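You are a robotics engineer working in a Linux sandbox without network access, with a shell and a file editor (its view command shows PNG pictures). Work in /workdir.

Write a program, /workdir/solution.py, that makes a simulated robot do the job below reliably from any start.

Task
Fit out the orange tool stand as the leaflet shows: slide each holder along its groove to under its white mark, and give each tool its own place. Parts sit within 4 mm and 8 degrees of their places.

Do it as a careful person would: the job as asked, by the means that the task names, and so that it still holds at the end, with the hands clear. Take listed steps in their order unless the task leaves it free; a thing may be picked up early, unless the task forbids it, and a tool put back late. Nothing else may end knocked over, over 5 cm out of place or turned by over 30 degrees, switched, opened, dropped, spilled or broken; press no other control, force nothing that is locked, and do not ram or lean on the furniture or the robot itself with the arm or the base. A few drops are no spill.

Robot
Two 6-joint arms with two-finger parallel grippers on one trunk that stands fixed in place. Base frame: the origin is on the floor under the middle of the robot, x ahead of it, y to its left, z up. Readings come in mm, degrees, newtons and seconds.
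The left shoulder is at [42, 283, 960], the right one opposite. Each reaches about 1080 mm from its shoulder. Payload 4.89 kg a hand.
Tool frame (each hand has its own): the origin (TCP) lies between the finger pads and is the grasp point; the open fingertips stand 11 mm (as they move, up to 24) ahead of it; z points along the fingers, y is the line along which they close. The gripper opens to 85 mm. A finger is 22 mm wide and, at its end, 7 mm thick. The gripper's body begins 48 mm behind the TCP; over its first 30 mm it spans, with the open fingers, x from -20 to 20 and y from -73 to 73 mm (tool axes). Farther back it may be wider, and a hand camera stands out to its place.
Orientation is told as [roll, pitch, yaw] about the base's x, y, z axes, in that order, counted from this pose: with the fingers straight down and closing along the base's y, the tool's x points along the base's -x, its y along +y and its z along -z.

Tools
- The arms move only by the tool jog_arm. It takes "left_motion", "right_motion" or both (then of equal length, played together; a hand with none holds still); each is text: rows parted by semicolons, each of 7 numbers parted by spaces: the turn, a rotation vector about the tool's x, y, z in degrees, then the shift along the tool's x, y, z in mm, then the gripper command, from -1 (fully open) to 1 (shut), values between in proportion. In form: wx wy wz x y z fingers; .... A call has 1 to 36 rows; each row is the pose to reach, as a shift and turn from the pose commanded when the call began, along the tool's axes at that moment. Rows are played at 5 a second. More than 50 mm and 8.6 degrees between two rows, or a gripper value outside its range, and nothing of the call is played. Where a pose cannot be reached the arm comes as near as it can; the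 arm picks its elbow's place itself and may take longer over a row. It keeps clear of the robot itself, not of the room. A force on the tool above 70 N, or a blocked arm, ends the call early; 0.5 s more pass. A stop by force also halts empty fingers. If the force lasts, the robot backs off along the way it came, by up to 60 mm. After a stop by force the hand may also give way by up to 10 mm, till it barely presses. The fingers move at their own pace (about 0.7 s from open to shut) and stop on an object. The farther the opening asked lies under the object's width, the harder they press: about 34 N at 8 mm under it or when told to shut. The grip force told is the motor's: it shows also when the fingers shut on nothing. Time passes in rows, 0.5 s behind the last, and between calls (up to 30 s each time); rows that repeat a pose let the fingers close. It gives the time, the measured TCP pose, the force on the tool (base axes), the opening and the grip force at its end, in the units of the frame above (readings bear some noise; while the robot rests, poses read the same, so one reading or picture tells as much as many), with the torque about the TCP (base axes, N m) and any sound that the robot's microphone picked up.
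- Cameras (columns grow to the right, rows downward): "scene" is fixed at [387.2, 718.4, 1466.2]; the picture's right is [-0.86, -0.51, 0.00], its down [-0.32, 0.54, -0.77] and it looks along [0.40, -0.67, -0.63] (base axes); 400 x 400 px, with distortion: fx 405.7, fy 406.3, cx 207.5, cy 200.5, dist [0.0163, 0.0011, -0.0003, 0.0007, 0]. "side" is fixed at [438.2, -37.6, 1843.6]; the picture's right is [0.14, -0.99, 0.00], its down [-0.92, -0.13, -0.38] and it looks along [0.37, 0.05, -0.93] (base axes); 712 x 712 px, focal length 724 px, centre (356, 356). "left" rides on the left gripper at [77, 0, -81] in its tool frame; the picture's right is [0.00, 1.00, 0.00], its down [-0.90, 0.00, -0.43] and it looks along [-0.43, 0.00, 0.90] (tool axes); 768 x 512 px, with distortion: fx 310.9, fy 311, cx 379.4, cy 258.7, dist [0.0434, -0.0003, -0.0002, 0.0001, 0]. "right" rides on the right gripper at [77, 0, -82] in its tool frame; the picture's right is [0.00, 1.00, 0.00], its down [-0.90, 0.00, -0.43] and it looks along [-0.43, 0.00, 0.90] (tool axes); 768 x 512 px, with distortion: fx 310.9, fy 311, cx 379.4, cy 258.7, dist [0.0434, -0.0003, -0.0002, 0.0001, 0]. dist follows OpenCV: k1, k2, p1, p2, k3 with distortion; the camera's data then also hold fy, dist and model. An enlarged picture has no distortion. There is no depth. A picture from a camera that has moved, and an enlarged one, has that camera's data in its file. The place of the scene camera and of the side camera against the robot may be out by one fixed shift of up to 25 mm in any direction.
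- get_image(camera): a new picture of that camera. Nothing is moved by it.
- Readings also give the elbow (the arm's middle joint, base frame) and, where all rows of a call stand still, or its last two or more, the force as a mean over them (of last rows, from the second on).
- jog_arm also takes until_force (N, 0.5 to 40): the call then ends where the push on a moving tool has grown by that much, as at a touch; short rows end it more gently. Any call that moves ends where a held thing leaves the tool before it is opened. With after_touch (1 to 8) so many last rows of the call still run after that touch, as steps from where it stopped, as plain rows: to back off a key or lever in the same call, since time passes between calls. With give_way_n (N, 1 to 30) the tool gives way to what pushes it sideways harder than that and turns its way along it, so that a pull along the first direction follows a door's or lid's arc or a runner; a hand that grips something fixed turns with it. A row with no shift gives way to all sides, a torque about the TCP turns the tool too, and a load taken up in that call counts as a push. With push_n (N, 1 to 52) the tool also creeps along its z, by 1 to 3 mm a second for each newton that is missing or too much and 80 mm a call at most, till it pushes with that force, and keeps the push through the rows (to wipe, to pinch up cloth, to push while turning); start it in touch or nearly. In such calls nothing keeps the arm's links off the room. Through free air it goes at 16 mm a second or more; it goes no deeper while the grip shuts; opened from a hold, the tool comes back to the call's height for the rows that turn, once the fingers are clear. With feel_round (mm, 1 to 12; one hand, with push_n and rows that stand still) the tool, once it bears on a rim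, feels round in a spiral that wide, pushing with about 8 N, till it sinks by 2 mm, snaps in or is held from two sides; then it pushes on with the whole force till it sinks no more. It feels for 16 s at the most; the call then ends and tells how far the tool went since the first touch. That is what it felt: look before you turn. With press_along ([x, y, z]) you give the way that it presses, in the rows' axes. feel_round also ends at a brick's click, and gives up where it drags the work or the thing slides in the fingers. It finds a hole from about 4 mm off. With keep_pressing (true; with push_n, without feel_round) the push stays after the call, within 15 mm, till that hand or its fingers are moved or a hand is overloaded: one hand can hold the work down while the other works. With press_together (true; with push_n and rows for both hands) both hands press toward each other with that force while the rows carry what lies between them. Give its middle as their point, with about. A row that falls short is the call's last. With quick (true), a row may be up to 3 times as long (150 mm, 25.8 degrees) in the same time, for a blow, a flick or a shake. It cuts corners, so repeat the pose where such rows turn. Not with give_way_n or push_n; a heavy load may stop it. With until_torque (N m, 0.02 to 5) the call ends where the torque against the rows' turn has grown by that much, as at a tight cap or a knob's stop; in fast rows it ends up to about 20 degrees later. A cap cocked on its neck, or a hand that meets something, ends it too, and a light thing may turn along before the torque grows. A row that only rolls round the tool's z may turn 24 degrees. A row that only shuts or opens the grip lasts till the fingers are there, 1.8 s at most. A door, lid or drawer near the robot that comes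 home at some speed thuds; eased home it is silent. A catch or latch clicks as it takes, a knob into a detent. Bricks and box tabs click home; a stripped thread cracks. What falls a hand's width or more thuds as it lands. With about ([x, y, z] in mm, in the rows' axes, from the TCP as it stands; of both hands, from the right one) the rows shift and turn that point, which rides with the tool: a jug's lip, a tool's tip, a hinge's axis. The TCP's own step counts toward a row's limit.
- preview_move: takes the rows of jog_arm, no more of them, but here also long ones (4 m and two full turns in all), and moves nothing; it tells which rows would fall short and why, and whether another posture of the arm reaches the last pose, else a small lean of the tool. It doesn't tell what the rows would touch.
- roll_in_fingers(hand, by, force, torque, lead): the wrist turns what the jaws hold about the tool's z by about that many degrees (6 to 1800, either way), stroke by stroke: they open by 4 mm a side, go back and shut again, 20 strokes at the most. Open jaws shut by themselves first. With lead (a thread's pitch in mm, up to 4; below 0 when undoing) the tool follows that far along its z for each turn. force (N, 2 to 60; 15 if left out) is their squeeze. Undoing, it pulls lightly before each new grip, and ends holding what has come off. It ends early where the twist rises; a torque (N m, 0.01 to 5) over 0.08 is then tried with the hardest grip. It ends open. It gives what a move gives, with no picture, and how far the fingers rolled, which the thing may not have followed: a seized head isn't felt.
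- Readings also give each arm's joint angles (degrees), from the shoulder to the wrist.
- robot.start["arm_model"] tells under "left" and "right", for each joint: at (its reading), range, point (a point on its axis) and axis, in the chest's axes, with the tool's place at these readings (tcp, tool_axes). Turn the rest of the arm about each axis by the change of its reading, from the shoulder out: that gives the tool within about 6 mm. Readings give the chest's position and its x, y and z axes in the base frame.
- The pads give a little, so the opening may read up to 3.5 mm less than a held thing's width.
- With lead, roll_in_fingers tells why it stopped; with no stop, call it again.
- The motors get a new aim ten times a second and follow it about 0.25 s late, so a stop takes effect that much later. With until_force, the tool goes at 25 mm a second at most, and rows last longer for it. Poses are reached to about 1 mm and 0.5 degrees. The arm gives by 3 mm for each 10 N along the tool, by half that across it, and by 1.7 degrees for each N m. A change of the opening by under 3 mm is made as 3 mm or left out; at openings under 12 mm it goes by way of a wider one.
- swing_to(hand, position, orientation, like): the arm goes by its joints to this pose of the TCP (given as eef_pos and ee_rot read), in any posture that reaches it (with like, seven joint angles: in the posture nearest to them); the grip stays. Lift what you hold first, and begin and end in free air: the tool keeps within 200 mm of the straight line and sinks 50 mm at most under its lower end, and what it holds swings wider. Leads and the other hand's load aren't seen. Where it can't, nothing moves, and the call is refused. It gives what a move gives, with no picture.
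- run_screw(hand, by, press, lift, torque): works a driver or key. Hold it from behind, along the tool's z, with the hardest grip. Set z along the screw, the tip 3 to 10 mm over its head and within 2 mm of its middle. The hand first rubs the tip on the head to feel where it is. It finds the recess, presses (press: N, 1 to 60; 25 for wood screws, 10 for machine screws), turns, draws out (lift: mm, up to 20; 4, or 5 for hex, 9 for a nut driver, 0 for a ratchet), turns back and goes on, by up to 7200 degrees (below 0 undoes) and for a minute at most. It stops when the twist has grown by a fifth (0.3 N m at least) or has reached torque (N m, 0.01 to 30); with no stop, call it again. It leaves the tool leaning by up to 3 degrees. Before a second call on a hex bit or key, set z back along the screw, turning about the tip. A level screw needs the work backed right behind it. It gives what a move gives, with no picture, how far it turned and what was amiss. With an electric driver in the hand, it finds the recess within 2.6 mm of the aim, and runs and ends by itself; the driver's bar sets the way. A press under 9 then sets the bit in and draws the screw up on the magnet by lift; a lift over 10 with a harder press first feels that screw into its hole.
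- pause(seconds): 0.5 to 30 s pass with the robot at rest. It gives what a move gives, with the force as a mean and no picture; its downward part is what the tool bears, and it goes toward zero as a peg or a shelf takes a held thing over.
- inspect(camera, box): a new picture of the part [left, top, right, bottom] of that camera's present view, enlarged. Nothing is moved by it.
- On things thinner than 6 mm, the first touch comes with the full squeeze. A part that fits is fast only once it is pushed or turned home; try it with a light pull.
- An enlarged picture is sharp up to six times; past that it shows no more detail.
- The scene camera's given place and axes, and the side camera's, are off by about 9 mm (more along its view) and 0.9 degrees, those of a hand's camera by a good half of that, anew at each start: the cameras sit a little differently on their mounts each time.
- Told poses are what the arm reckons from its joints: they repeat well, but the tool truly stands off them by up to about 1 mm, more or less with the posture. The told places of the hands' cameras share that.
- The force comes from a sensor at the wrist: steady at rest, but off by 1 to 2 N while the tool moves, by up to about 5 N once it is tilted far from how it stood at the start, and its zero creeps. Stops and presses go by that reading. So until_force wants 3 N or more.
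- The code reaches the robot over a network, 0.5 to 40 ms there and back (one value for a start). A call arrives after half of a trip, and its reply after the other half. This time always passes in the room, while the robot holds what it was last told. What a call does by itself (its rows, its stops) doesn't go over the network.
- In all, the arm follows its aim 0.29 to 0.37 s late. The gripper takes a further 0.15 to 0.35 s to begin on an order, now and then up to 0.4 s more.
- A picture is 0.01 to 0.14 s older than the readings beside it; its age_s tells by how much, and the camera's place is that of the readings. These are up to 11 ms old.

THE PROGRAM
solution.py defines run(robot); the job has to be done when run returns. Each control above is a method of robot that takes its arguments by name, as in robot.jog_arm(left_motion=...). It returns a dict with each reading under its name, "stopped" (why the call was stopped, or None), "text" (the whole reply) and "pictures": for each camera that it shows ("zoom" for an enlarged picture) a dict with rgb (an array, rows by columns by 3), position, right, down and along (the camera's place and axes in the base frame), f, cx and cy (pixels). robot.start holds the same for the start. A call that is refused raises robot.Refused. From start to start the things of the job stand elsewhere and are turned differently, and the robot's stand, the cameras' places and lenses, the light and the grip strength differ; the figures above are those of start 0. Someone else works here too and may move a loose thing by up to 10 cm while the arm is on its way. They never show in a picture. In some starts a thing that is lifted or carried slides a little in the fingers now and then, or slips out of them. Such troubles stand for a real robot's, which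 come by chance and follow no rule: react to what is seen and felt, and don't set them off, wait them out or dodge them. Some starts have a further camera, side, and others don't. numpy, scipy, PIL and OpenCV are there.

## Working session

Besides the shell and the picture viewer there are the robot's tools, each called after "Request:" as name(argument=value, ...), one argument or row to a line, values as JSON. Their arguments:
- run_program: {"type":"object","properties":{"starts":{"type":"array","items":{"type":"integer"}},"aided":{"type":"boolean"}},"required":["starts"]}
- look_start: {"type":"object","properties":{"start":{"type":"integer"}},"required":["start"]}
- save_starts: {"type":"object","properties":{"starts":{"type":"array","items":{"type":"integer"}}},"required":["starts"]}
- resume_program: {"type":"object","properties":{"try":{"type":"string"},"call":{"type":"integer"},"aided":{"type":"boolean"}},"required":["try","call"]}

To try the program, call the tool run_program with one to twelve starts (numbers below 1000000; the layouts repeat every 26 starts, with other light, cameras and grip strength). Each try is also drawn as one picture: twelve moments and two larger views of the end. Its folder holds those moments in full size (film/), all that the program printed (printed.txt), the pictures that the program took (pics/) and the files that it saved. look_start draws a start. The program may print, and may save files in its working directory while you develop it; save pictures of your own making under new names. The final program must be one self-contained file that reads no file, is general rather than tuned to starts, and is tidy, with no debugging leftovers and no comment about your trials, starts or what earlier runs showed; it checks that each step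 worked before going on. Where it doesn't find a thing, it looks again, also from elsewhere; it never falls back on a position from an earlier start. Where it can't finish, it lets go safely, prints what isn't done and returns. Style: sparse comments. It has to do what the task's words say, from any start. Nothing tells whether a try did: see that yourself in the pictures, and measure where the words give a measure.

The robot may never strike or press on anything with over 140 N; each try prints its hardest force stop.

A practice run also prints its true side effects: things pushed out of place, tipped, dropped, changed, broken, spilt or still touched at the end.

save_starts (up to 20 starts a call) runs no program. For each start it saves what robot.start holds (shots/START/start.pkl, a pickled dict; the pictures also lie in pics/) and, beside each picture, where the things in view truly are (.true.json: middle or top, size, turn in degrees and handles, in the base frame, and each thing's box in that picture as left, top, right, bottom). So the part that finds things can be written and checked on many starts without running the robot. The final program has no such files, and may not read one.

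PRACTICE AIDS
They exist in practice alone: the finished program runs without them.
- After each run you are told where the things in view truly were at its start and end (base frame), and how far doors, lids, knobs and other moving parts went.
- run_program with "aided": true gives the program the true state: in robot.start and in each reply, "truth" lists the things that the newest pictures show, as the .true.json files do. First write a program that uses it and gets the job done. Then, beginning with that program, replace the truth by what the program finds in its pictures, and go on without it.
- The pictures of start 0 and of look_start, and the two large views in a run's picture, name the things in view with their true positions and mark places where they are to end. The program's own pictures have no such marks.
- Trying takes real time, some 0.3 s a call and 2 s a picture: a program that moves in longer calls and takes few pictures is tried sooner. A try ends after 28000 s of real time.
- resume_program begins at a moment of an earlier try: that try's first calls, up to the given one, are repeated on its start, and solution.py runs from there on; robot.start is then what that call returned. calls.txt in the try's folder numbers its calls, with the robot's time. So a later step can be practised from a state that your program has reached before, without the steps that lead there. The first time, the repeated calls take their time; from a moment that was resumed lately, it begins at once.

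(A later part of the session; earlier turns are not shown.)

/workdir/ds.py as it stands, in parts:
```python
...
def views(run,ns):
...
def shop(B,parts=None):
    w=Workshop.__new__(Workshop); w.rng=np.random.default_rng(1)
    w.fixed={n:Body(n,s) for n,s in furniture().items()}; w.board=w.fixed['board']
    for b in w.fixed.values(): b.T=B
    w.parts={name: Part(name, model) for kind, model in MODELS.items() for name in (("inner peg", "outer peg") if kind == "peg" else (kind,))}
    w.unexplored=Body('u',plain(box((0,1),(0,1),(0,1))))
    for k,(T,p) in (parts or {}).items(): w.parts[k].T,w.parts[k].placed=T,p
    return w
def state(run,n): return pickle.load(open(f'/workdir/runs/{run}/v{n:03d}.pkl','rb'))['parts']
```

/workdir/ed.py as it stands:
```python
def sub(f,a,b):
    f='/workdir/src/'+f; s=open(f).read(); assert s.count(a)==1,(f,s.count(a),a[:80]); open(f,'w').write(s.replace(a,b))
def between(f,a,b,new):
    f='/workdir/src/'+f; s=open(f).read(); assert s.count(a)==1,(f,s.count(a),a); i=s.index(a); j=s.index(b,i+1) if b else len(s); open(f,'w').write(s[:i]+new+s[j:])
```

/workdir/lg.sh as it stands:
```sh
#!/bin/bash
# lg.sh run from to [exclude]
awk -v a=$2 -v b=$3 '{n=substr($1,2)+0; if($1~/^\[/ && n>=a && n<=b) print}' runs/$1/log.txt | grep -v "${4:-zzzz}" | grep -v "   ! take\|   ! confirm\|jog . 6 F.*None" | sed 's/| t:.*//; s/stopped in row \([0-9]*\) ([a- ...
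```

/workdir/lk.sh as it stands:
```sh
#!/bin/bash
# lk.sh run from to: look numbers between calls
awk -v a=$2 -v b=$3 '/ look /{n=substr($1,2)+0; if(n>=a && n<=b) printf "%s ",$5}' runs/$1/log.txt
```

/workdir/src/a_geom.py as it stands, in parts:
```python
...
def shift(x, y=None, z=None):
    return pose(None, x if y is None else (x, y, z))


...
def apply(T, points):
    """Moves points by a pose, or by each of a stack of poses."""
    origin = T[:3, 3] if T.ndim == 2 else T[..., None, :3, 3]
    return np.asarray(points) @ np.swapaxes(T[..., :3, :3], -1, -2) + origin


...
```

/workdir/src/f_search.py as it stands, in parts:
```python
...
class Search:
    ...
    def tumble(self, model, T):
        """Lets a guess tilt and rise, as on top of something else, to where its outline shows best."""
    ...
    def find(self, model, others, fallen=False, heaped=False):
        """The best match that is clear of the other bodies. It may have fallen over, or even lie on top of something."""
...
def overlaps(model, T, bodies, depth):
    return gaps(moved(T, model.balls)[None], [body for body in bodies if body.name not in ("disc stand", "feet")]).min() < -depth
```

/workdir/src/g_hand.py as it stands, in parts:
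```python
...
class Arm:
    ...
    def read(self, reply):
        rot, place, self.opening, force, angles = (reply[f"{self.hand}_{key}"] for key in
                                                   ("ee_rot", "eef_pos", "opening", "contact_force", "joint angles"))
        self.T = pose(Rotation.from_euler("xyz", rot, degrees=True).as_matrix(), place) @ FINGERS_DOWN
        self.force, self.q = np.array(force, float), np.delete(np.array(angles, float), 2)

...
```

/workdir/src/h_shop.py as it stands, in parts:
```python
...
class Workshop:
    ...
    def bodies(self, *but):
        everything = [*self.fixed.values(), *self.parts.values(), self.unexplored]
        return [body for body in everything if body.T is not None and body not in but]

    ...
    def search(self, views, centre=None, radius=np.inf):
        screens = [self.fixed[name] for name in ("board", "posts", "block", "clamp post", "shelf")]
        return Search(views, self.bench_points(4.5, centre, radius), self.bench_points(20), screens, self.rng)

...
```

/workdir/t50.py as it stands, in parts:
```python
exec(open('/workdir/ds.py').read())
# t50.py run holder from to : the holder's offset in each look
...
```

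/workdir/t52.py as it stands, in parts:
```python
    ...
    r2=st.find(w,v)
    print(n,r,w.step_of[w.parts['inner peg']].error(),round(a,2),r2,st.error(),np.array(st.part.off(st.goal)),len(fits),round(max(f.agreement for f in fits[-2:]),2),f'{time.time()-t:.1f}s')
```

```bash
cd /workdir && cat src/f_search.py; sed -n '1,/^class Fit/p' src/e_vision.py; ./lk.sh 037_start10 290 380; echo; ./lg.sh 037_start10 280 380 "board\|jog\|hold " | grep -v " look " | head -60
```

```text
# ---------------------------------------------------------------- finding the parts

LIKELY = 0.29


class Find(NamedTuple):
    """A pose, the share of its edges that the pictures confirm, and that share lessened by how much its colour is off."""
    score: float = 0
    agreement: float = 0
    T: np.ndarray = None

    @property
    def sure(self):
        return self.score > LIKELY and self.agreement > 0.55


def likeliest(finds):
    return max(finds, key=lambda find: find.score, default=Find())


def worth(rays, distance):
    """How much a camera at the end of each ray tells: the most from near and from above."""
    length = norm(rays)
    return np.minimum(distance / length, 1) ** 1.5 * np.clip(rays[..., 2] / length / 0.8, 0, 1) ** 2


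def bell(values, mean, spread):
    return np.exp(-0.5 * np.sum(((values - mean) / spread) ** 2, axis=-1)) / np.prod(spread)


def outline_match(view, grain, points, along):
    """How well the grain of a picture follows edges, given by points and directions in the camera's frame."""
    flat = points[..., :2] / points[..., 2:]
    u, v = np.moveaxis(along[..., :2] - flat * along[..., 2:], -1, 0)
    seen = sample(grain, flat * view.f + view.centre)
    return np.mean((seen[..., 0] * (v * v - u * u) - seen[..., 1] * 2 * u * v) / (u * u + v * v + 1e-6), axis=-1)


class Search:
    """Looks for parts that rest at the cells, which are points on the bench."""

    def __init__(self, views, cells, bench, screens, rng):
        self.cells, self.rng, self.views, self.tints, self.grains, weights = cells, rng, [], [], [], []
        for view in views:
            weight = view.shows(cells + 25 * EZ, screens) * worth(view.T[:3, 3] - cells, 200)
            bare = bench[view.shows(bench, screens)]
            if len(bare) < 8 or not weight.any():
                continue
            r, g, b = cv2.split(np.log(cv2.GaussianBlur(view.rgb.astype(np.float32), (0, 0), 1) + 8))
            tint = cv2.merge([g, r - g, g - b])
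            dx, dy = (cv2.Sobel(view.tone, -1, *order) for order in ((1, 0), (0, 1)))
            xx, yy, xy = (np.sum(a * b, axis=2) for a, b in ((dx, dx), (dy, dy), (dx, dy)))
            grain = cv2.merge([xx - yy, 2 * xy]) / (xx + yy + 9 * np.median(xx + yy) + 30)[..., None]
            self.views.append(view)
            self.tints.append(tint - np.median(sample(tint, view.project(bare)), axis=0))
            self.grains.append(cv2.GaussianBlur(grain, (0, 0), 1.6))
            weights.append(weight)
        weights = np.reshape(weights, (-1, len(cells)))
        weights *= weights > 0.3 * weights.max(axis=0, initial=0)
        self.weights = weights / (weights.sum(axis=0) + 0.02)

    def cell(self, model, T):
        return np.argmin(norm(self.cells - apply(T, model.core).mean(axis=0)))

    def colour(self, model, cells, points, T):
        """How well the pictures show the paint of the model, tilted like T, at points with a row for each of the cells."""
        score, paints = np.zeros(points.shape[:-2]), model.paint[:1] if T[2, 2] > 0.8 else model.paint[-2:]
        for view, tint, weight in zip(self.views, self.tints, self.weights[:, cells]):
            seen = sample(tint, view.project(points[weight > 0]))
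            mine = sum(bell(seen, *paint) for paint in paints)
            share = (mine / (mine + bell(seen, (-0.1, 0.005, 0), (0.3, 0.035, 0.045)) + 10)).mean(axis=-1)
            score[weight > 0] += weight[weight > 0, None] * share
        return score

    def edges(self, model, cells, poses):
        """How well the pictures show the model's outline, for each of the cells and each of the poses there."""
        score = np.zeros((len(cells), len(poses)))
        points, along = model.outlines
        for view, grain, weight in zip(self.views, self.grains, self.weights[:, cells]):
            back, mine = inv(view.T), np.flatnonzero(weight)
            rays = unit(view.T[:3, 3] - self.cells[cells[mine]])
            places = apply(back, self.cells[cells[mine]]).astype(np.float32)
            for k, T in enumerate(poses if len(mine) else ()):
                side = np.argmax(rays @ T[:3, :3] @ DIRECTIONS.T, axis=1)
                R = (back[:3, :3] @ T[:3, :3]).T.astype(np.float32)
                local = (points @ R + (back[:3, :3] @ T[:3, 3]).astype(np.float32))[side] + places[:, None]
                score[mine, k] += weight[mine] * outline_match(view, grain, local, (along @ R)[side])
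        return score

    def guesses(self, model, rest, count):
        """The likeliest poses for one way of resting, apart from each other."""
        def turned(n):
            same = model.round and abs(rest[2, 2]) > 0.99
            return np.array([turn(EZ, 360 * k / n) @ rest for k in range(1 if same else n)])

        def colour(cells, poses):
            return self.colour(model, cells, self.cells[cells, None, None] + apply(poses, model.core), rest)

        cells = np.arange(len(self.cells))
        cells = np.argsort(-colour(cells, turned(6)).max(axis=1))[:max(len(cells) // 12, 400)]
        poses = turned(int(np.clip(model.shape.radius, 36, 60)))
        score = self.edges(model, cells, poses) * (0.15 + colour(cells, poses))
        found = []
        for _ in range(count):
            i, k = np.unravel_index(np.argmax(score), score.shape)
            if score[i, k] > 0:
                found.append((score[i, k], shift(self.cells[cells[i]]) @ poses[k]))
            near = norm(self.cells[cells] - self.cells[cells[i]]) < 15
            score[np.ix_(near, model.round | (poses[:, 0, :3] @ poses[k, 0, :3] > 0.85))] = 0
        return found

    def tumble(self, model, T):
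        """Lets a guess tilt and rise, as on top of something else, to where its outline shows best."""
        cell, (points, along), middle = self.cell(model, T), model.outlines, shift(model.shape.middle)
        best, count = T[None], 1200
        for size in 1, 0.8, 0.6, 0.45, 0.3, 0.2, 0.12, 0.07:
            moves = twists(size * self.rng.normal(size=(count, 6)) * np.repeat([600 / model.shape.radius, 6], 3))
            trials = np.vstack([best, best[self.rng.integers(len(best), size=count)] @ middle @ moves @ inv(middle)])
            lowest = trials[:, 2, 3] + (trials[:, 2, :3] @ model.shape.extent.T).min(axis=1)
            trials[:, 2, 3] += np.maximum(self.cells[cell, 2] - 2 - lowest, 0)
            score = 0
            for i in np.argsort(-self.weights[:, cell])[:4]:
                local = (inv(self.views[i].T) @ trials).astype(np.float32)
                side = np.argmax(inv(local @ middle)[:, :3, 3] @ DIRECTIONS.T, axis=1)
                edges = apply(local, points[side]), along[side] @ np.swapaxes(local[:, :3, :3], 1, 2)
                score += self.weights[i, cell] * outline_match(self.views[i], cv2.GaussianBlur(self.grains[i], (0, 0), 4 * size), *edges)
            score *= 0.15 + self.colour(model, [cell], apply(trials, model.core)[None], T)[0]
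            best = trials[np.argsort(-score)[:int(5 + 40 * size)]]
        return best[0]

    def judge(self, model, T, others):
        """Fits the model near a pose."""
        cell = self.cell(model, T)
        views = [self.views[i] for i in np.argsort(-self.weights[:, cell])[:5] if self.weights[i, cell] > 0]
        tilt = 0 if model.steady(T) else 4
        fit = Fit(views, model.shape, T, freedoms((tilt, tilt, 6), (5, 5, 2)), others)
        colour = self.colour(model, [cell], apply(fit.T, model.core)[None, None], T)[0, 0]
        return Find(fit.agreement * (0.2 + 0.8 * colour), fit.agreement, fit.T)

    def find(self, model, others, fallen=False, heaped=False):
        """The best match that is clear of the other bodies. It may have fallen over, or even lie on top of something."""
        guesses = [self.guesses(model, rest, 12) for rest in (model.rests if fallen else model.rests[:1])]
        guesses = [[guess for guess in row if not overlaps(model, guess[1], others, 6)] for row in guesses]
        poses = [T for _, T in sorted(sum(guesses, []), key=lambda guess: -guess[0])[:10 if fallen else 5]]
        if heaped:
            poses += [self.tumble(model, T) for row in guesses for _, T in row[:3]]
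        finds = [self.judge(model, T, others) for T in poses]
        best = likeliest([find for find in finds if not overlaps(model, find.T, others, 6)])
        if best.T is None:
            return best
        return likeliest([best] + [self.judge(model, shift(step) @ best.T, others) for step in ring(4.5, 0, 4)])


def overlaps(model, T, bodies, depth):
    return gaps(moved(T, model.balls)[None], [body for body in bodies if body.name not in ("disc stand", "feet")]).min() < -depth


# ---------------------------------------------------------------- pictures

class View:
    """An undistorted picture, the tool's pose, the error of the camera's seat and the robot's balls before it."""

    def __init__(self, picture, tool, mount, balls):
        self.rgb = np.ascontiguousarray(picture["rgb"], np.uint8)
        self.f, self.centre = float(picture["f"]), np.array([picture["cx"], picture["cy"]], float)
        self.tool, self.mount, self.balls, self.size = tool, mount, balls, np.array(self.rgb.shape[1::-1])
        r, g, b = cv2.split(16 * np.sqrt(cv2.GaussianBlur(self.rgb.astype(np.float32), (0, 0), 0.7) + 4))
        self.tone = cv2.merge([(r + 2 * g + b) / 4, 1.2 * (r - g), 0.8 * ((r + g) / 2 - b)])
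        self.noise = np.median(norm(self.tone[2::4, ::4] - self.tone[:-2:4, ::4])) / 2

    @property
    def T(self):
        return self.tool @ CAMERA @ self.mount

    def project(self, points):
        local = apply(inv(self.T), points)
        return local[..., :2] / np.maximum(local[..., 2:], 1.0) * self.f + self.centre

    def shows(self, points, others=()):
        """Which points are in the picture and behind neither the robot nor the other bodies."""
        pixels, eye = self.project(points), self.T[:3, 3]
        seen = np.all((pixels > 4) & (pixels < self.size - 5), axis=1) & ((points - eye) @ self.T[:3, 2] > 20)
        seen[seen] = ~behind(self.balls, eye, points[seen])
        for body in others:
            back = inv(body.T)
            seen[seen] = ~body.shape.hides(apply(back, eye), apply(back, points[seen]), 0.6)
        return seen


def behind(balls, eye, points):
    """Which points lie behind the balls."""
    centres = balls[:, :3] - eye
    length = norm(points - eye)[:, None]
    along = (points - eye) / length @ centres.T
    inside = (balls[:, 3] + 0.8) ** 2 - norm(centres) ** 2 + along ** 2
    return np.any((inside > 0) & (along > 40) & (along < length), axis=1)


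def sample(image, pixels):
    flat = pixels.reshape(-1, 2).astype(np.float32)
    padded = np.resize(flat, (len(flat) // 1024 + 1, 1024, 2))
    values = cv2.remap(image, padded, None, cv2.INTER_LINEAR, borderMode=cv2.BORDER_REPLICATE)
    return values.reshape(-1, *image.shape[2:])[:len(flat)].reshape(pixels.shape[:-1] + image.shape[2:])


class Match:
    """The picture edges that lie near the edges of a posed shape."""

    def __init__(self, view, shape, T, others, reach):
        self.view = view
        index = shape.visible(apply(inv(T), view.T[:3, 3]))
        index = index[view.shows(apply(T, shape.points[index]), others)]
        world = apply(T, shape.points[index])
        pixels = view.project(world)
        tangent = view.project(world + shape.along[index] @ T[:3, :3].T) - pixels
        scale = view.f / np.maximum(norm(world - view.T[:3, 3]), 1)
        keep = norm(tangent) > 0.15 * scale
        self.index, self.points, self.pixels = index[keep], shape.points[index[keep]], pixels[keep]
        self.weight = (shape.weight[index] * np.minimum(norm(tangent) / scale, 1))[keep]
        if not keep.any():
            return
        self.scale = np.median(scale)
        tangent = unit(tangent[keep])
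        self.normal = tangent[:, ::-1] * (1, -1)
        half = int(np.clip(reach * self.scale, 3, 45)) + 2
        steps = np.arange(-half, half + 1)
        line = self.pixels[:, None] + steps[None, :, None] * self.normal[:, None]
        profile = sum(sample(view.tone, line + k * tangent[:, None]) for k in (-3, -1.5, 0, 1.5, 3)) / 5
        change = (profile[:, 2:] - profile[:, :-2]) / 2
        slope = np.maximum(-change[..., 1], 0) if shape.orange else norm(change)
        before, here, after = slope[:, :-2], slope[:, 1:-1], slope[:, 2:]
        peak = np.where((here >= before) & (here > after), here, 0)
        fine = 0.5 * (before - after) / np.minimum(before - 2 * here + after, -1e-6)
        best = np.argsort(-peak, axis=1)[:, :5]
        self.offset = np.take_along_axis(steps[2:-2] + np.clip(fine, -0.5, 0.5), best, 1)
        floor = 6.0 if shape.orange else max(1.5 * view.noise, 1.2)
        contrast = np.maximum(np.take_along_axis(peak, best, 1) / floor - 0.6, 0) ** 2
        self.strength = contrast / (1 + contrast)

    def pull(self, points, spread):
        """Per sample: the way to the likeliest edge in pixels, the trust in it and how well it fits."""
        gone = np.sum((self.view.project(points) - self.pixels) * self.normal, axis=1)
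        miss = self.offset - gone[:, None]
        chance = self.strength * np.exp(-0.5 * (miss / max(spread * self.scale, 0.8)) ** 2)
        total = chance.sum(axis=1) + 1e-9
        return (chance * miss).sum(axis=1) / total, self.weight * total / (total + 0.15), chance.max(axis=1)

    def equations(self, T, centre, spread):
        """Normal equations for a twist of the shape about centre."""
        points, camera = apply(T, self.points), self.view.T
        miss, trust, _ = self.pull(points, spread)
        local = apply(inv(camera), points)
        slope = np.c_[self.normal, -np.sum(self.normal * local[:, :2], axis=1) / local[:, 2]]
        slope = slope * (self.view.f / local[:, 2:]) @ camera[:3, :3].T
        J = np.c_[np.cross(points - centre, slope), slope]
        trust = trust / (1 + (0.3 * self.scale) ** 2)
        return J.T @ (J * trust[:, None]), J.T @ (trust * miss)


def matches(views, shape, T, others, reach):
    found = [Match(view, shape, T, others, reach) for view in views]
    return [m for m in found if len(m.index) >= 6]


class Fit:
64 65 66 67 68 69 70 71 72 73 74 75 76 77 78 79 80 81 82 83 84 85 86 87 88 89 90 91 92 93 94 95 96 97 98 99 100 
[286 grasped left 43.6 [-0.3 -0.3 -1.2]
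[286 held 43.6 [-0.3 -0.3 -1.2]
[286 bring
[287 at z [-0.05 -0.25 -0.97] x [0.01 -0.97 0.25]
[291 FAULT beech rack [-3.02 269.21 169.66]
[293 ! arrived the beech rack left the fingers
[295 holder beech rack None 14 0.11 best 0.18/217
[297 holder beech rack None 14 0.10 best 0.23/263
[299 holder beech rack None 14 0.08 best 0.17/261
[299 ! check the beech rack is not on the stand
[299 ! do the beech rack is not on the stand
[299 DO beech rack
[299 seek beech rack
[301 find beech rack 0.14
[303 find beech rack 0.14
[305 find beech rack 0.13
[308 find beech rack 0.04
[310 find beech rack 0.04
[313 find beech rack 0.00
[315 find beech rack 0.00
[326 find beech rack 0.12
[328 find beech rack 0.12
[331 find beech rack 0.12
[333 find beech rack 0.12
[335 find beech rack 0.00
[339 find beech rack 0.00
[339 ! seek the beech rack is not to be found
[339 ! do the beech rack is not to be found
[339 DO beech rack
[339 seek beech rack
[341 find beech rack 0.13
[343 find beech rack 0.50
[349 find beech rack 0.27
[351 find beech rack 0.14
[354 find beech rack 0.00
[365 find beech rack 0.14
[367 find beech rack 0.00
[369 find beech rack 0.00
[371 find beech rack 0.00
[375 find beech rack 0.00
[377 find beech rack 0.00
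[377 ! seek the beech rack is not to be found
[377 ! do the beech rack is not to be found
[377 DO inner peg
[377 take inner peg right cost 3.9 w 13 z [0.09 0.01 -1. ] x [-0.99 -0.09 -0.1 ]
[379 find inner peg 0.71
[379 confirm inner peg [-0.01 0.09 0.24 0.17 0.15 -0.01] 0.76
```

```bash
cd /workdir && python3 t40.py 037_start10 883 374 783 110 $(seq 67 100) && echo ok
```

```text
ok
```

View /tmp/m.png

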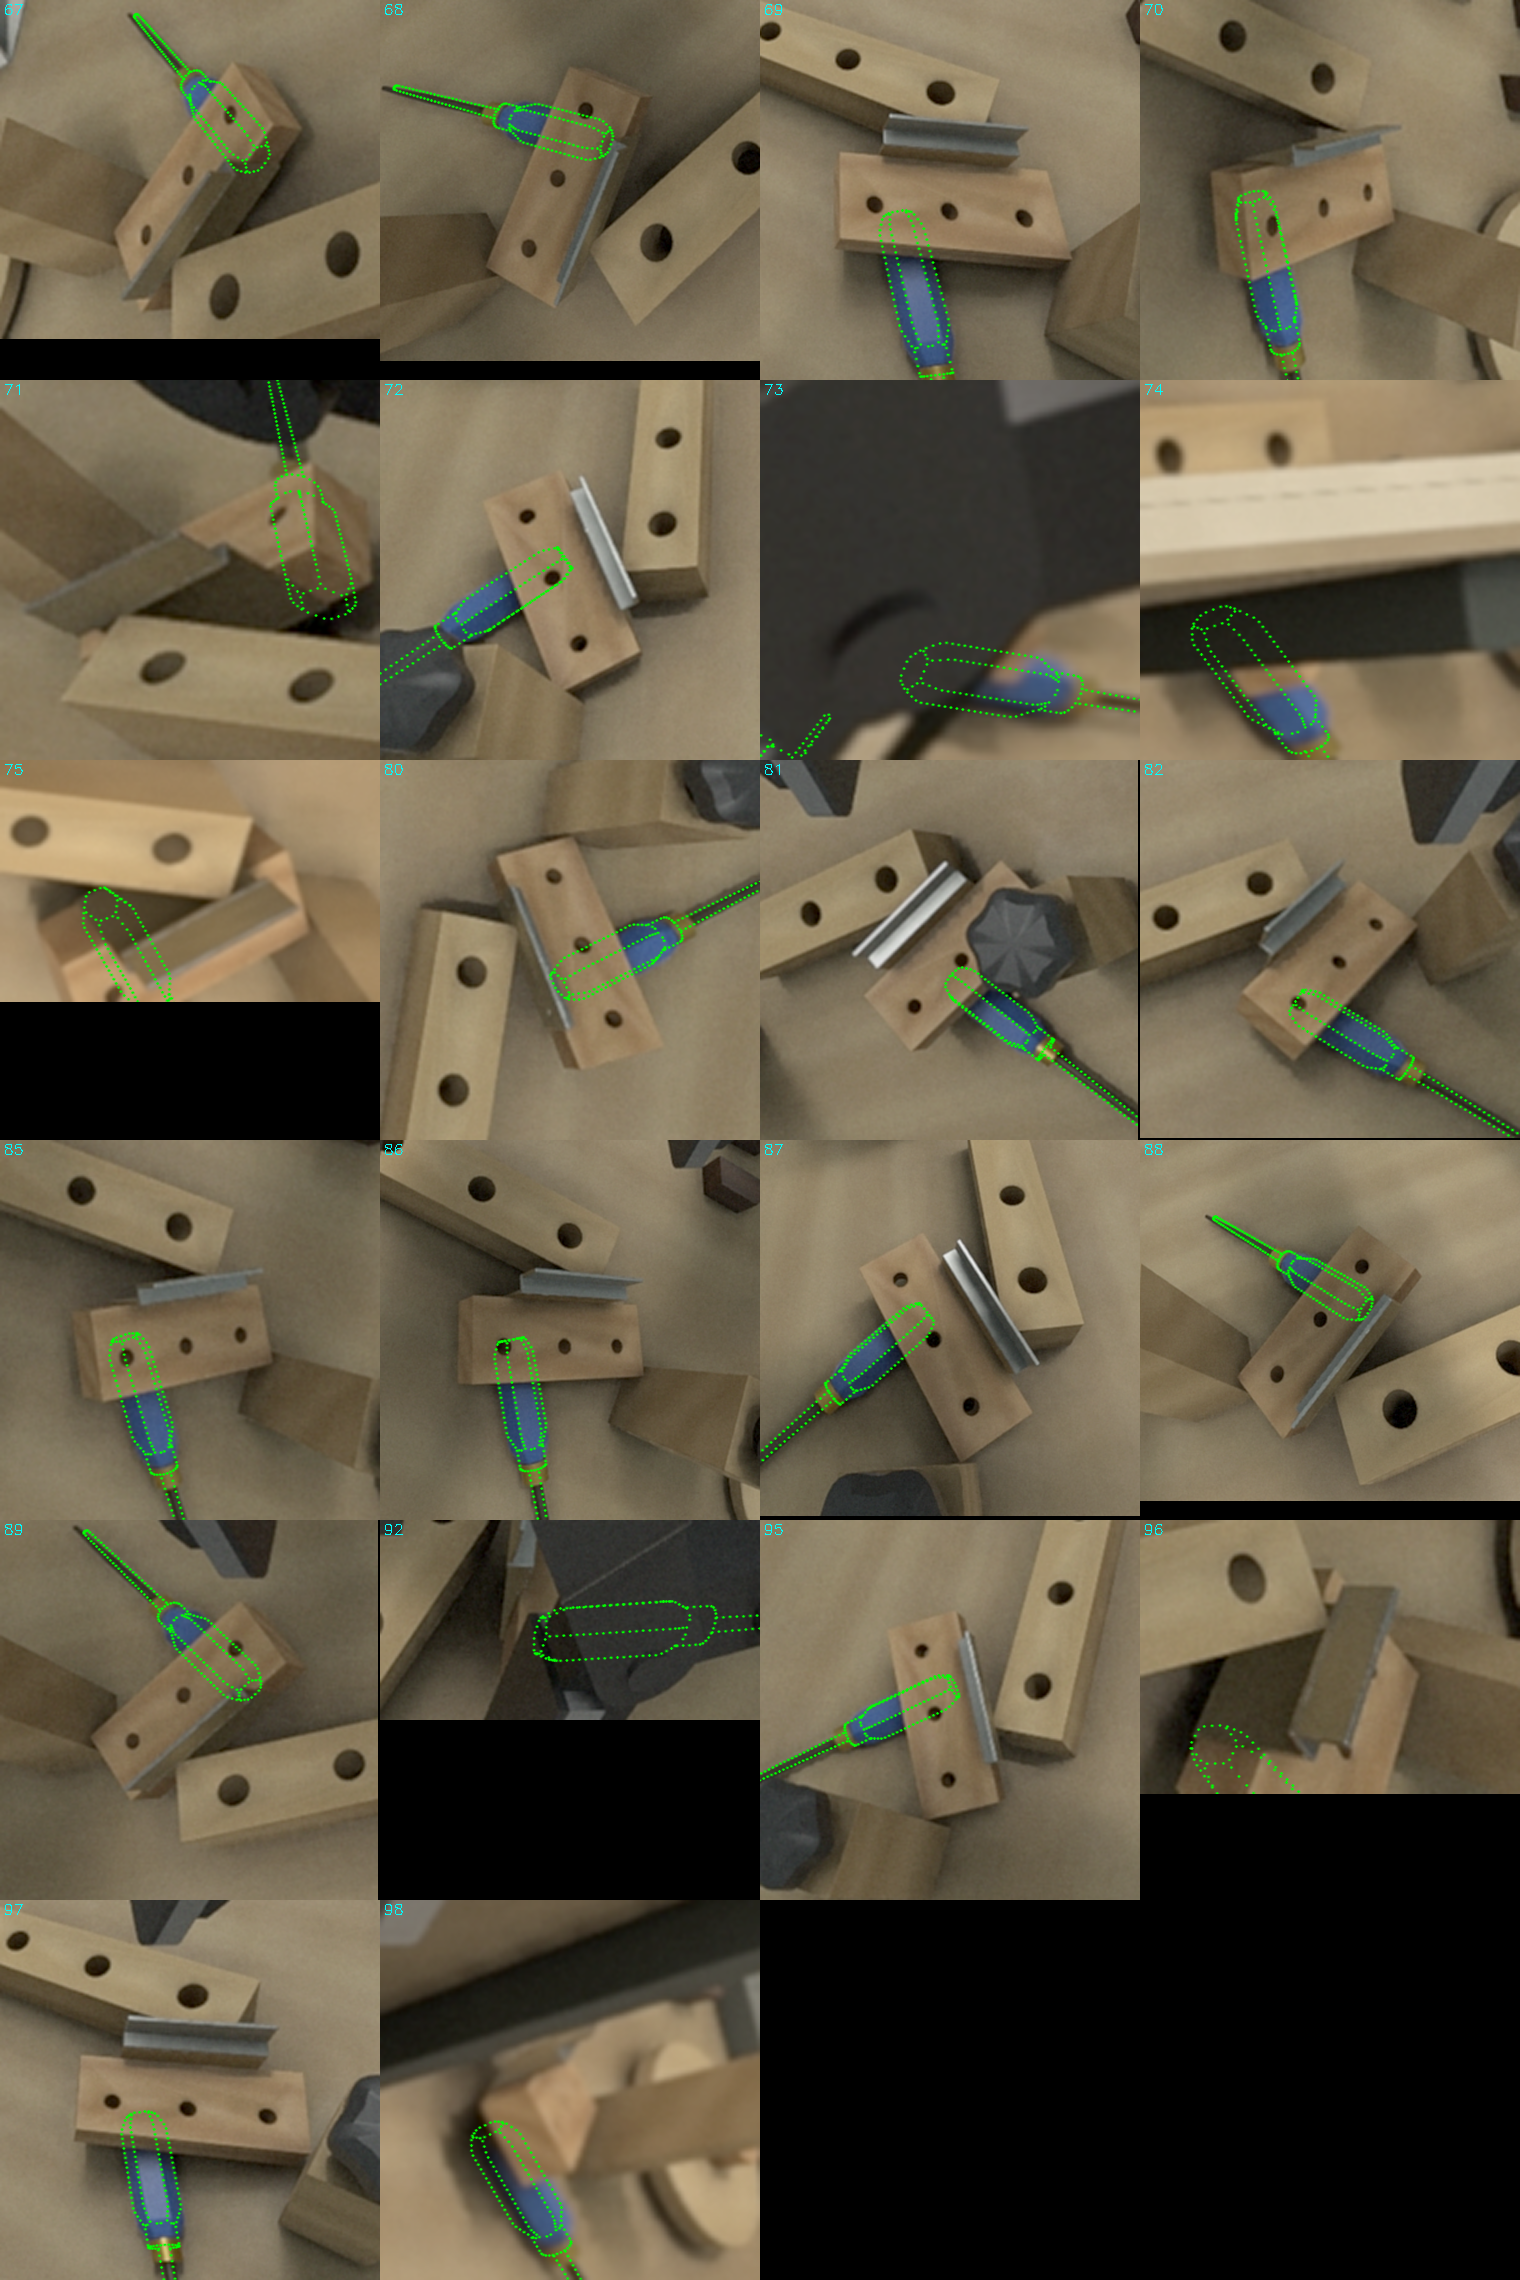

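```bash
cd /workdir && cat > /tmp/e.py <<'E'
from ed import *
sub('f_search.py','''        guesses = [self.guesses(model, rest, 12) for rest in (model.rests if fallen else model.rests[:1])]
        guesses = [[guess for guess in row if not overlaps(model, guess[1], others, 6)] for row in guesses]
        poses = [T for _, T in sorted(sum(guesses, []), key=lambda guess: -guess[0])[:10 if fallen else 5]]
        if heaped:
            poses += [self.tumble(model, T) for row in guesses for _, T in row[:3]]
''','''        def clear(rest, depth):
            return [guess for guess in self.guesses(model, rest, 12) if not overlaps(model, guess[1], others, depth)]

        def first(guesses, count):
            return [T for _, T in sorted(sum(guesses, []), key=lambda guess: -guess[0])[:count]]

        guesses = [clear(rest, 6) for rest in (model.rests if fallen else model.rests[:1])]
        poses = first(guesses, 10 if fallen else 5)
        if heaped:
            raised = first([clear(shift(0, 0, z) @ rest, 14) for rest in model.rests for z in (11, 22)], 10)
            poses += [self.tumble(model, T) for T in raised + [T for row in guesses for _, T in row[:2]]]
''')
E
PYTHONPATH=. python3 /tmp/e.py; cat > t55.py <<'E'
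exec(open('/workdir/ds.py').read())
run='037_start10'; P=np.array([883,374,783.])
for ns,c,r in ([67],P+(0,-155,0),200),([67,68],P+(0,-155,0),200),([67,68,69],P+(0,-155,0),200),(range(67,73),None,np.inf),(range(67,83),None,np.inf),([87,88,89],P,100),([85,86],None,np.inf):
    V,B=views(run,ns); w=shop(B,state(run,67)); part=w.parts['beech rack']
    for h in False,True:
        t=time.time(); f=w.search(V,c,r).find(part.model,w.bodies(),True,h)
        print(list(ns)[0],len(V),h,round(f.score,2),round(f.agreement,2),f.T is not None and (apply(f.T,part.shape.middle)-P).round(),f'{time.time()-t:.1f}s',flush=True)
E
python3 t55.py
```

```text
67 1 False 0.11 0.36 [ 53. -52.  12.] 1.0s
67 1 True 0.7 0.74 [ 0.  1. -1.] 3.8s
67 2 False 0.22 0.24 [ 8. 22. 12.] 2.1s
67 2 True 0.57 0.62 [ 1.  1. -2.] 7.1s
67 3 False 0.16 0.2 [ 36. -19.  13.] 2.9s
67 3 True 0.61 0.68 [ 1.  1. -1.] 10.8s
67 6 False 0.04 0.18 [  66. -699.   14.] 9.0s
67 6 True 0.63 0.71 [ 1.  1. -0.] 32.8s
67 16 False 0.09 0.19 [ 58.  26. -19.] 22.3s
67 16 True 0.68 0.75 [ 1.  1. -0.] 57.0s
87 3 False 0.18 0.28 [ 12.   8. -24.] 2.1s
87 3 True 0.61 0.73 [1. 1. 0.] 8.1s
85 2 False 0.22 0.23 [ 23. -19.  13.] 4.4s
85 2 True 0.61 0.8 [1. 0. 1.] 15.8s
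```

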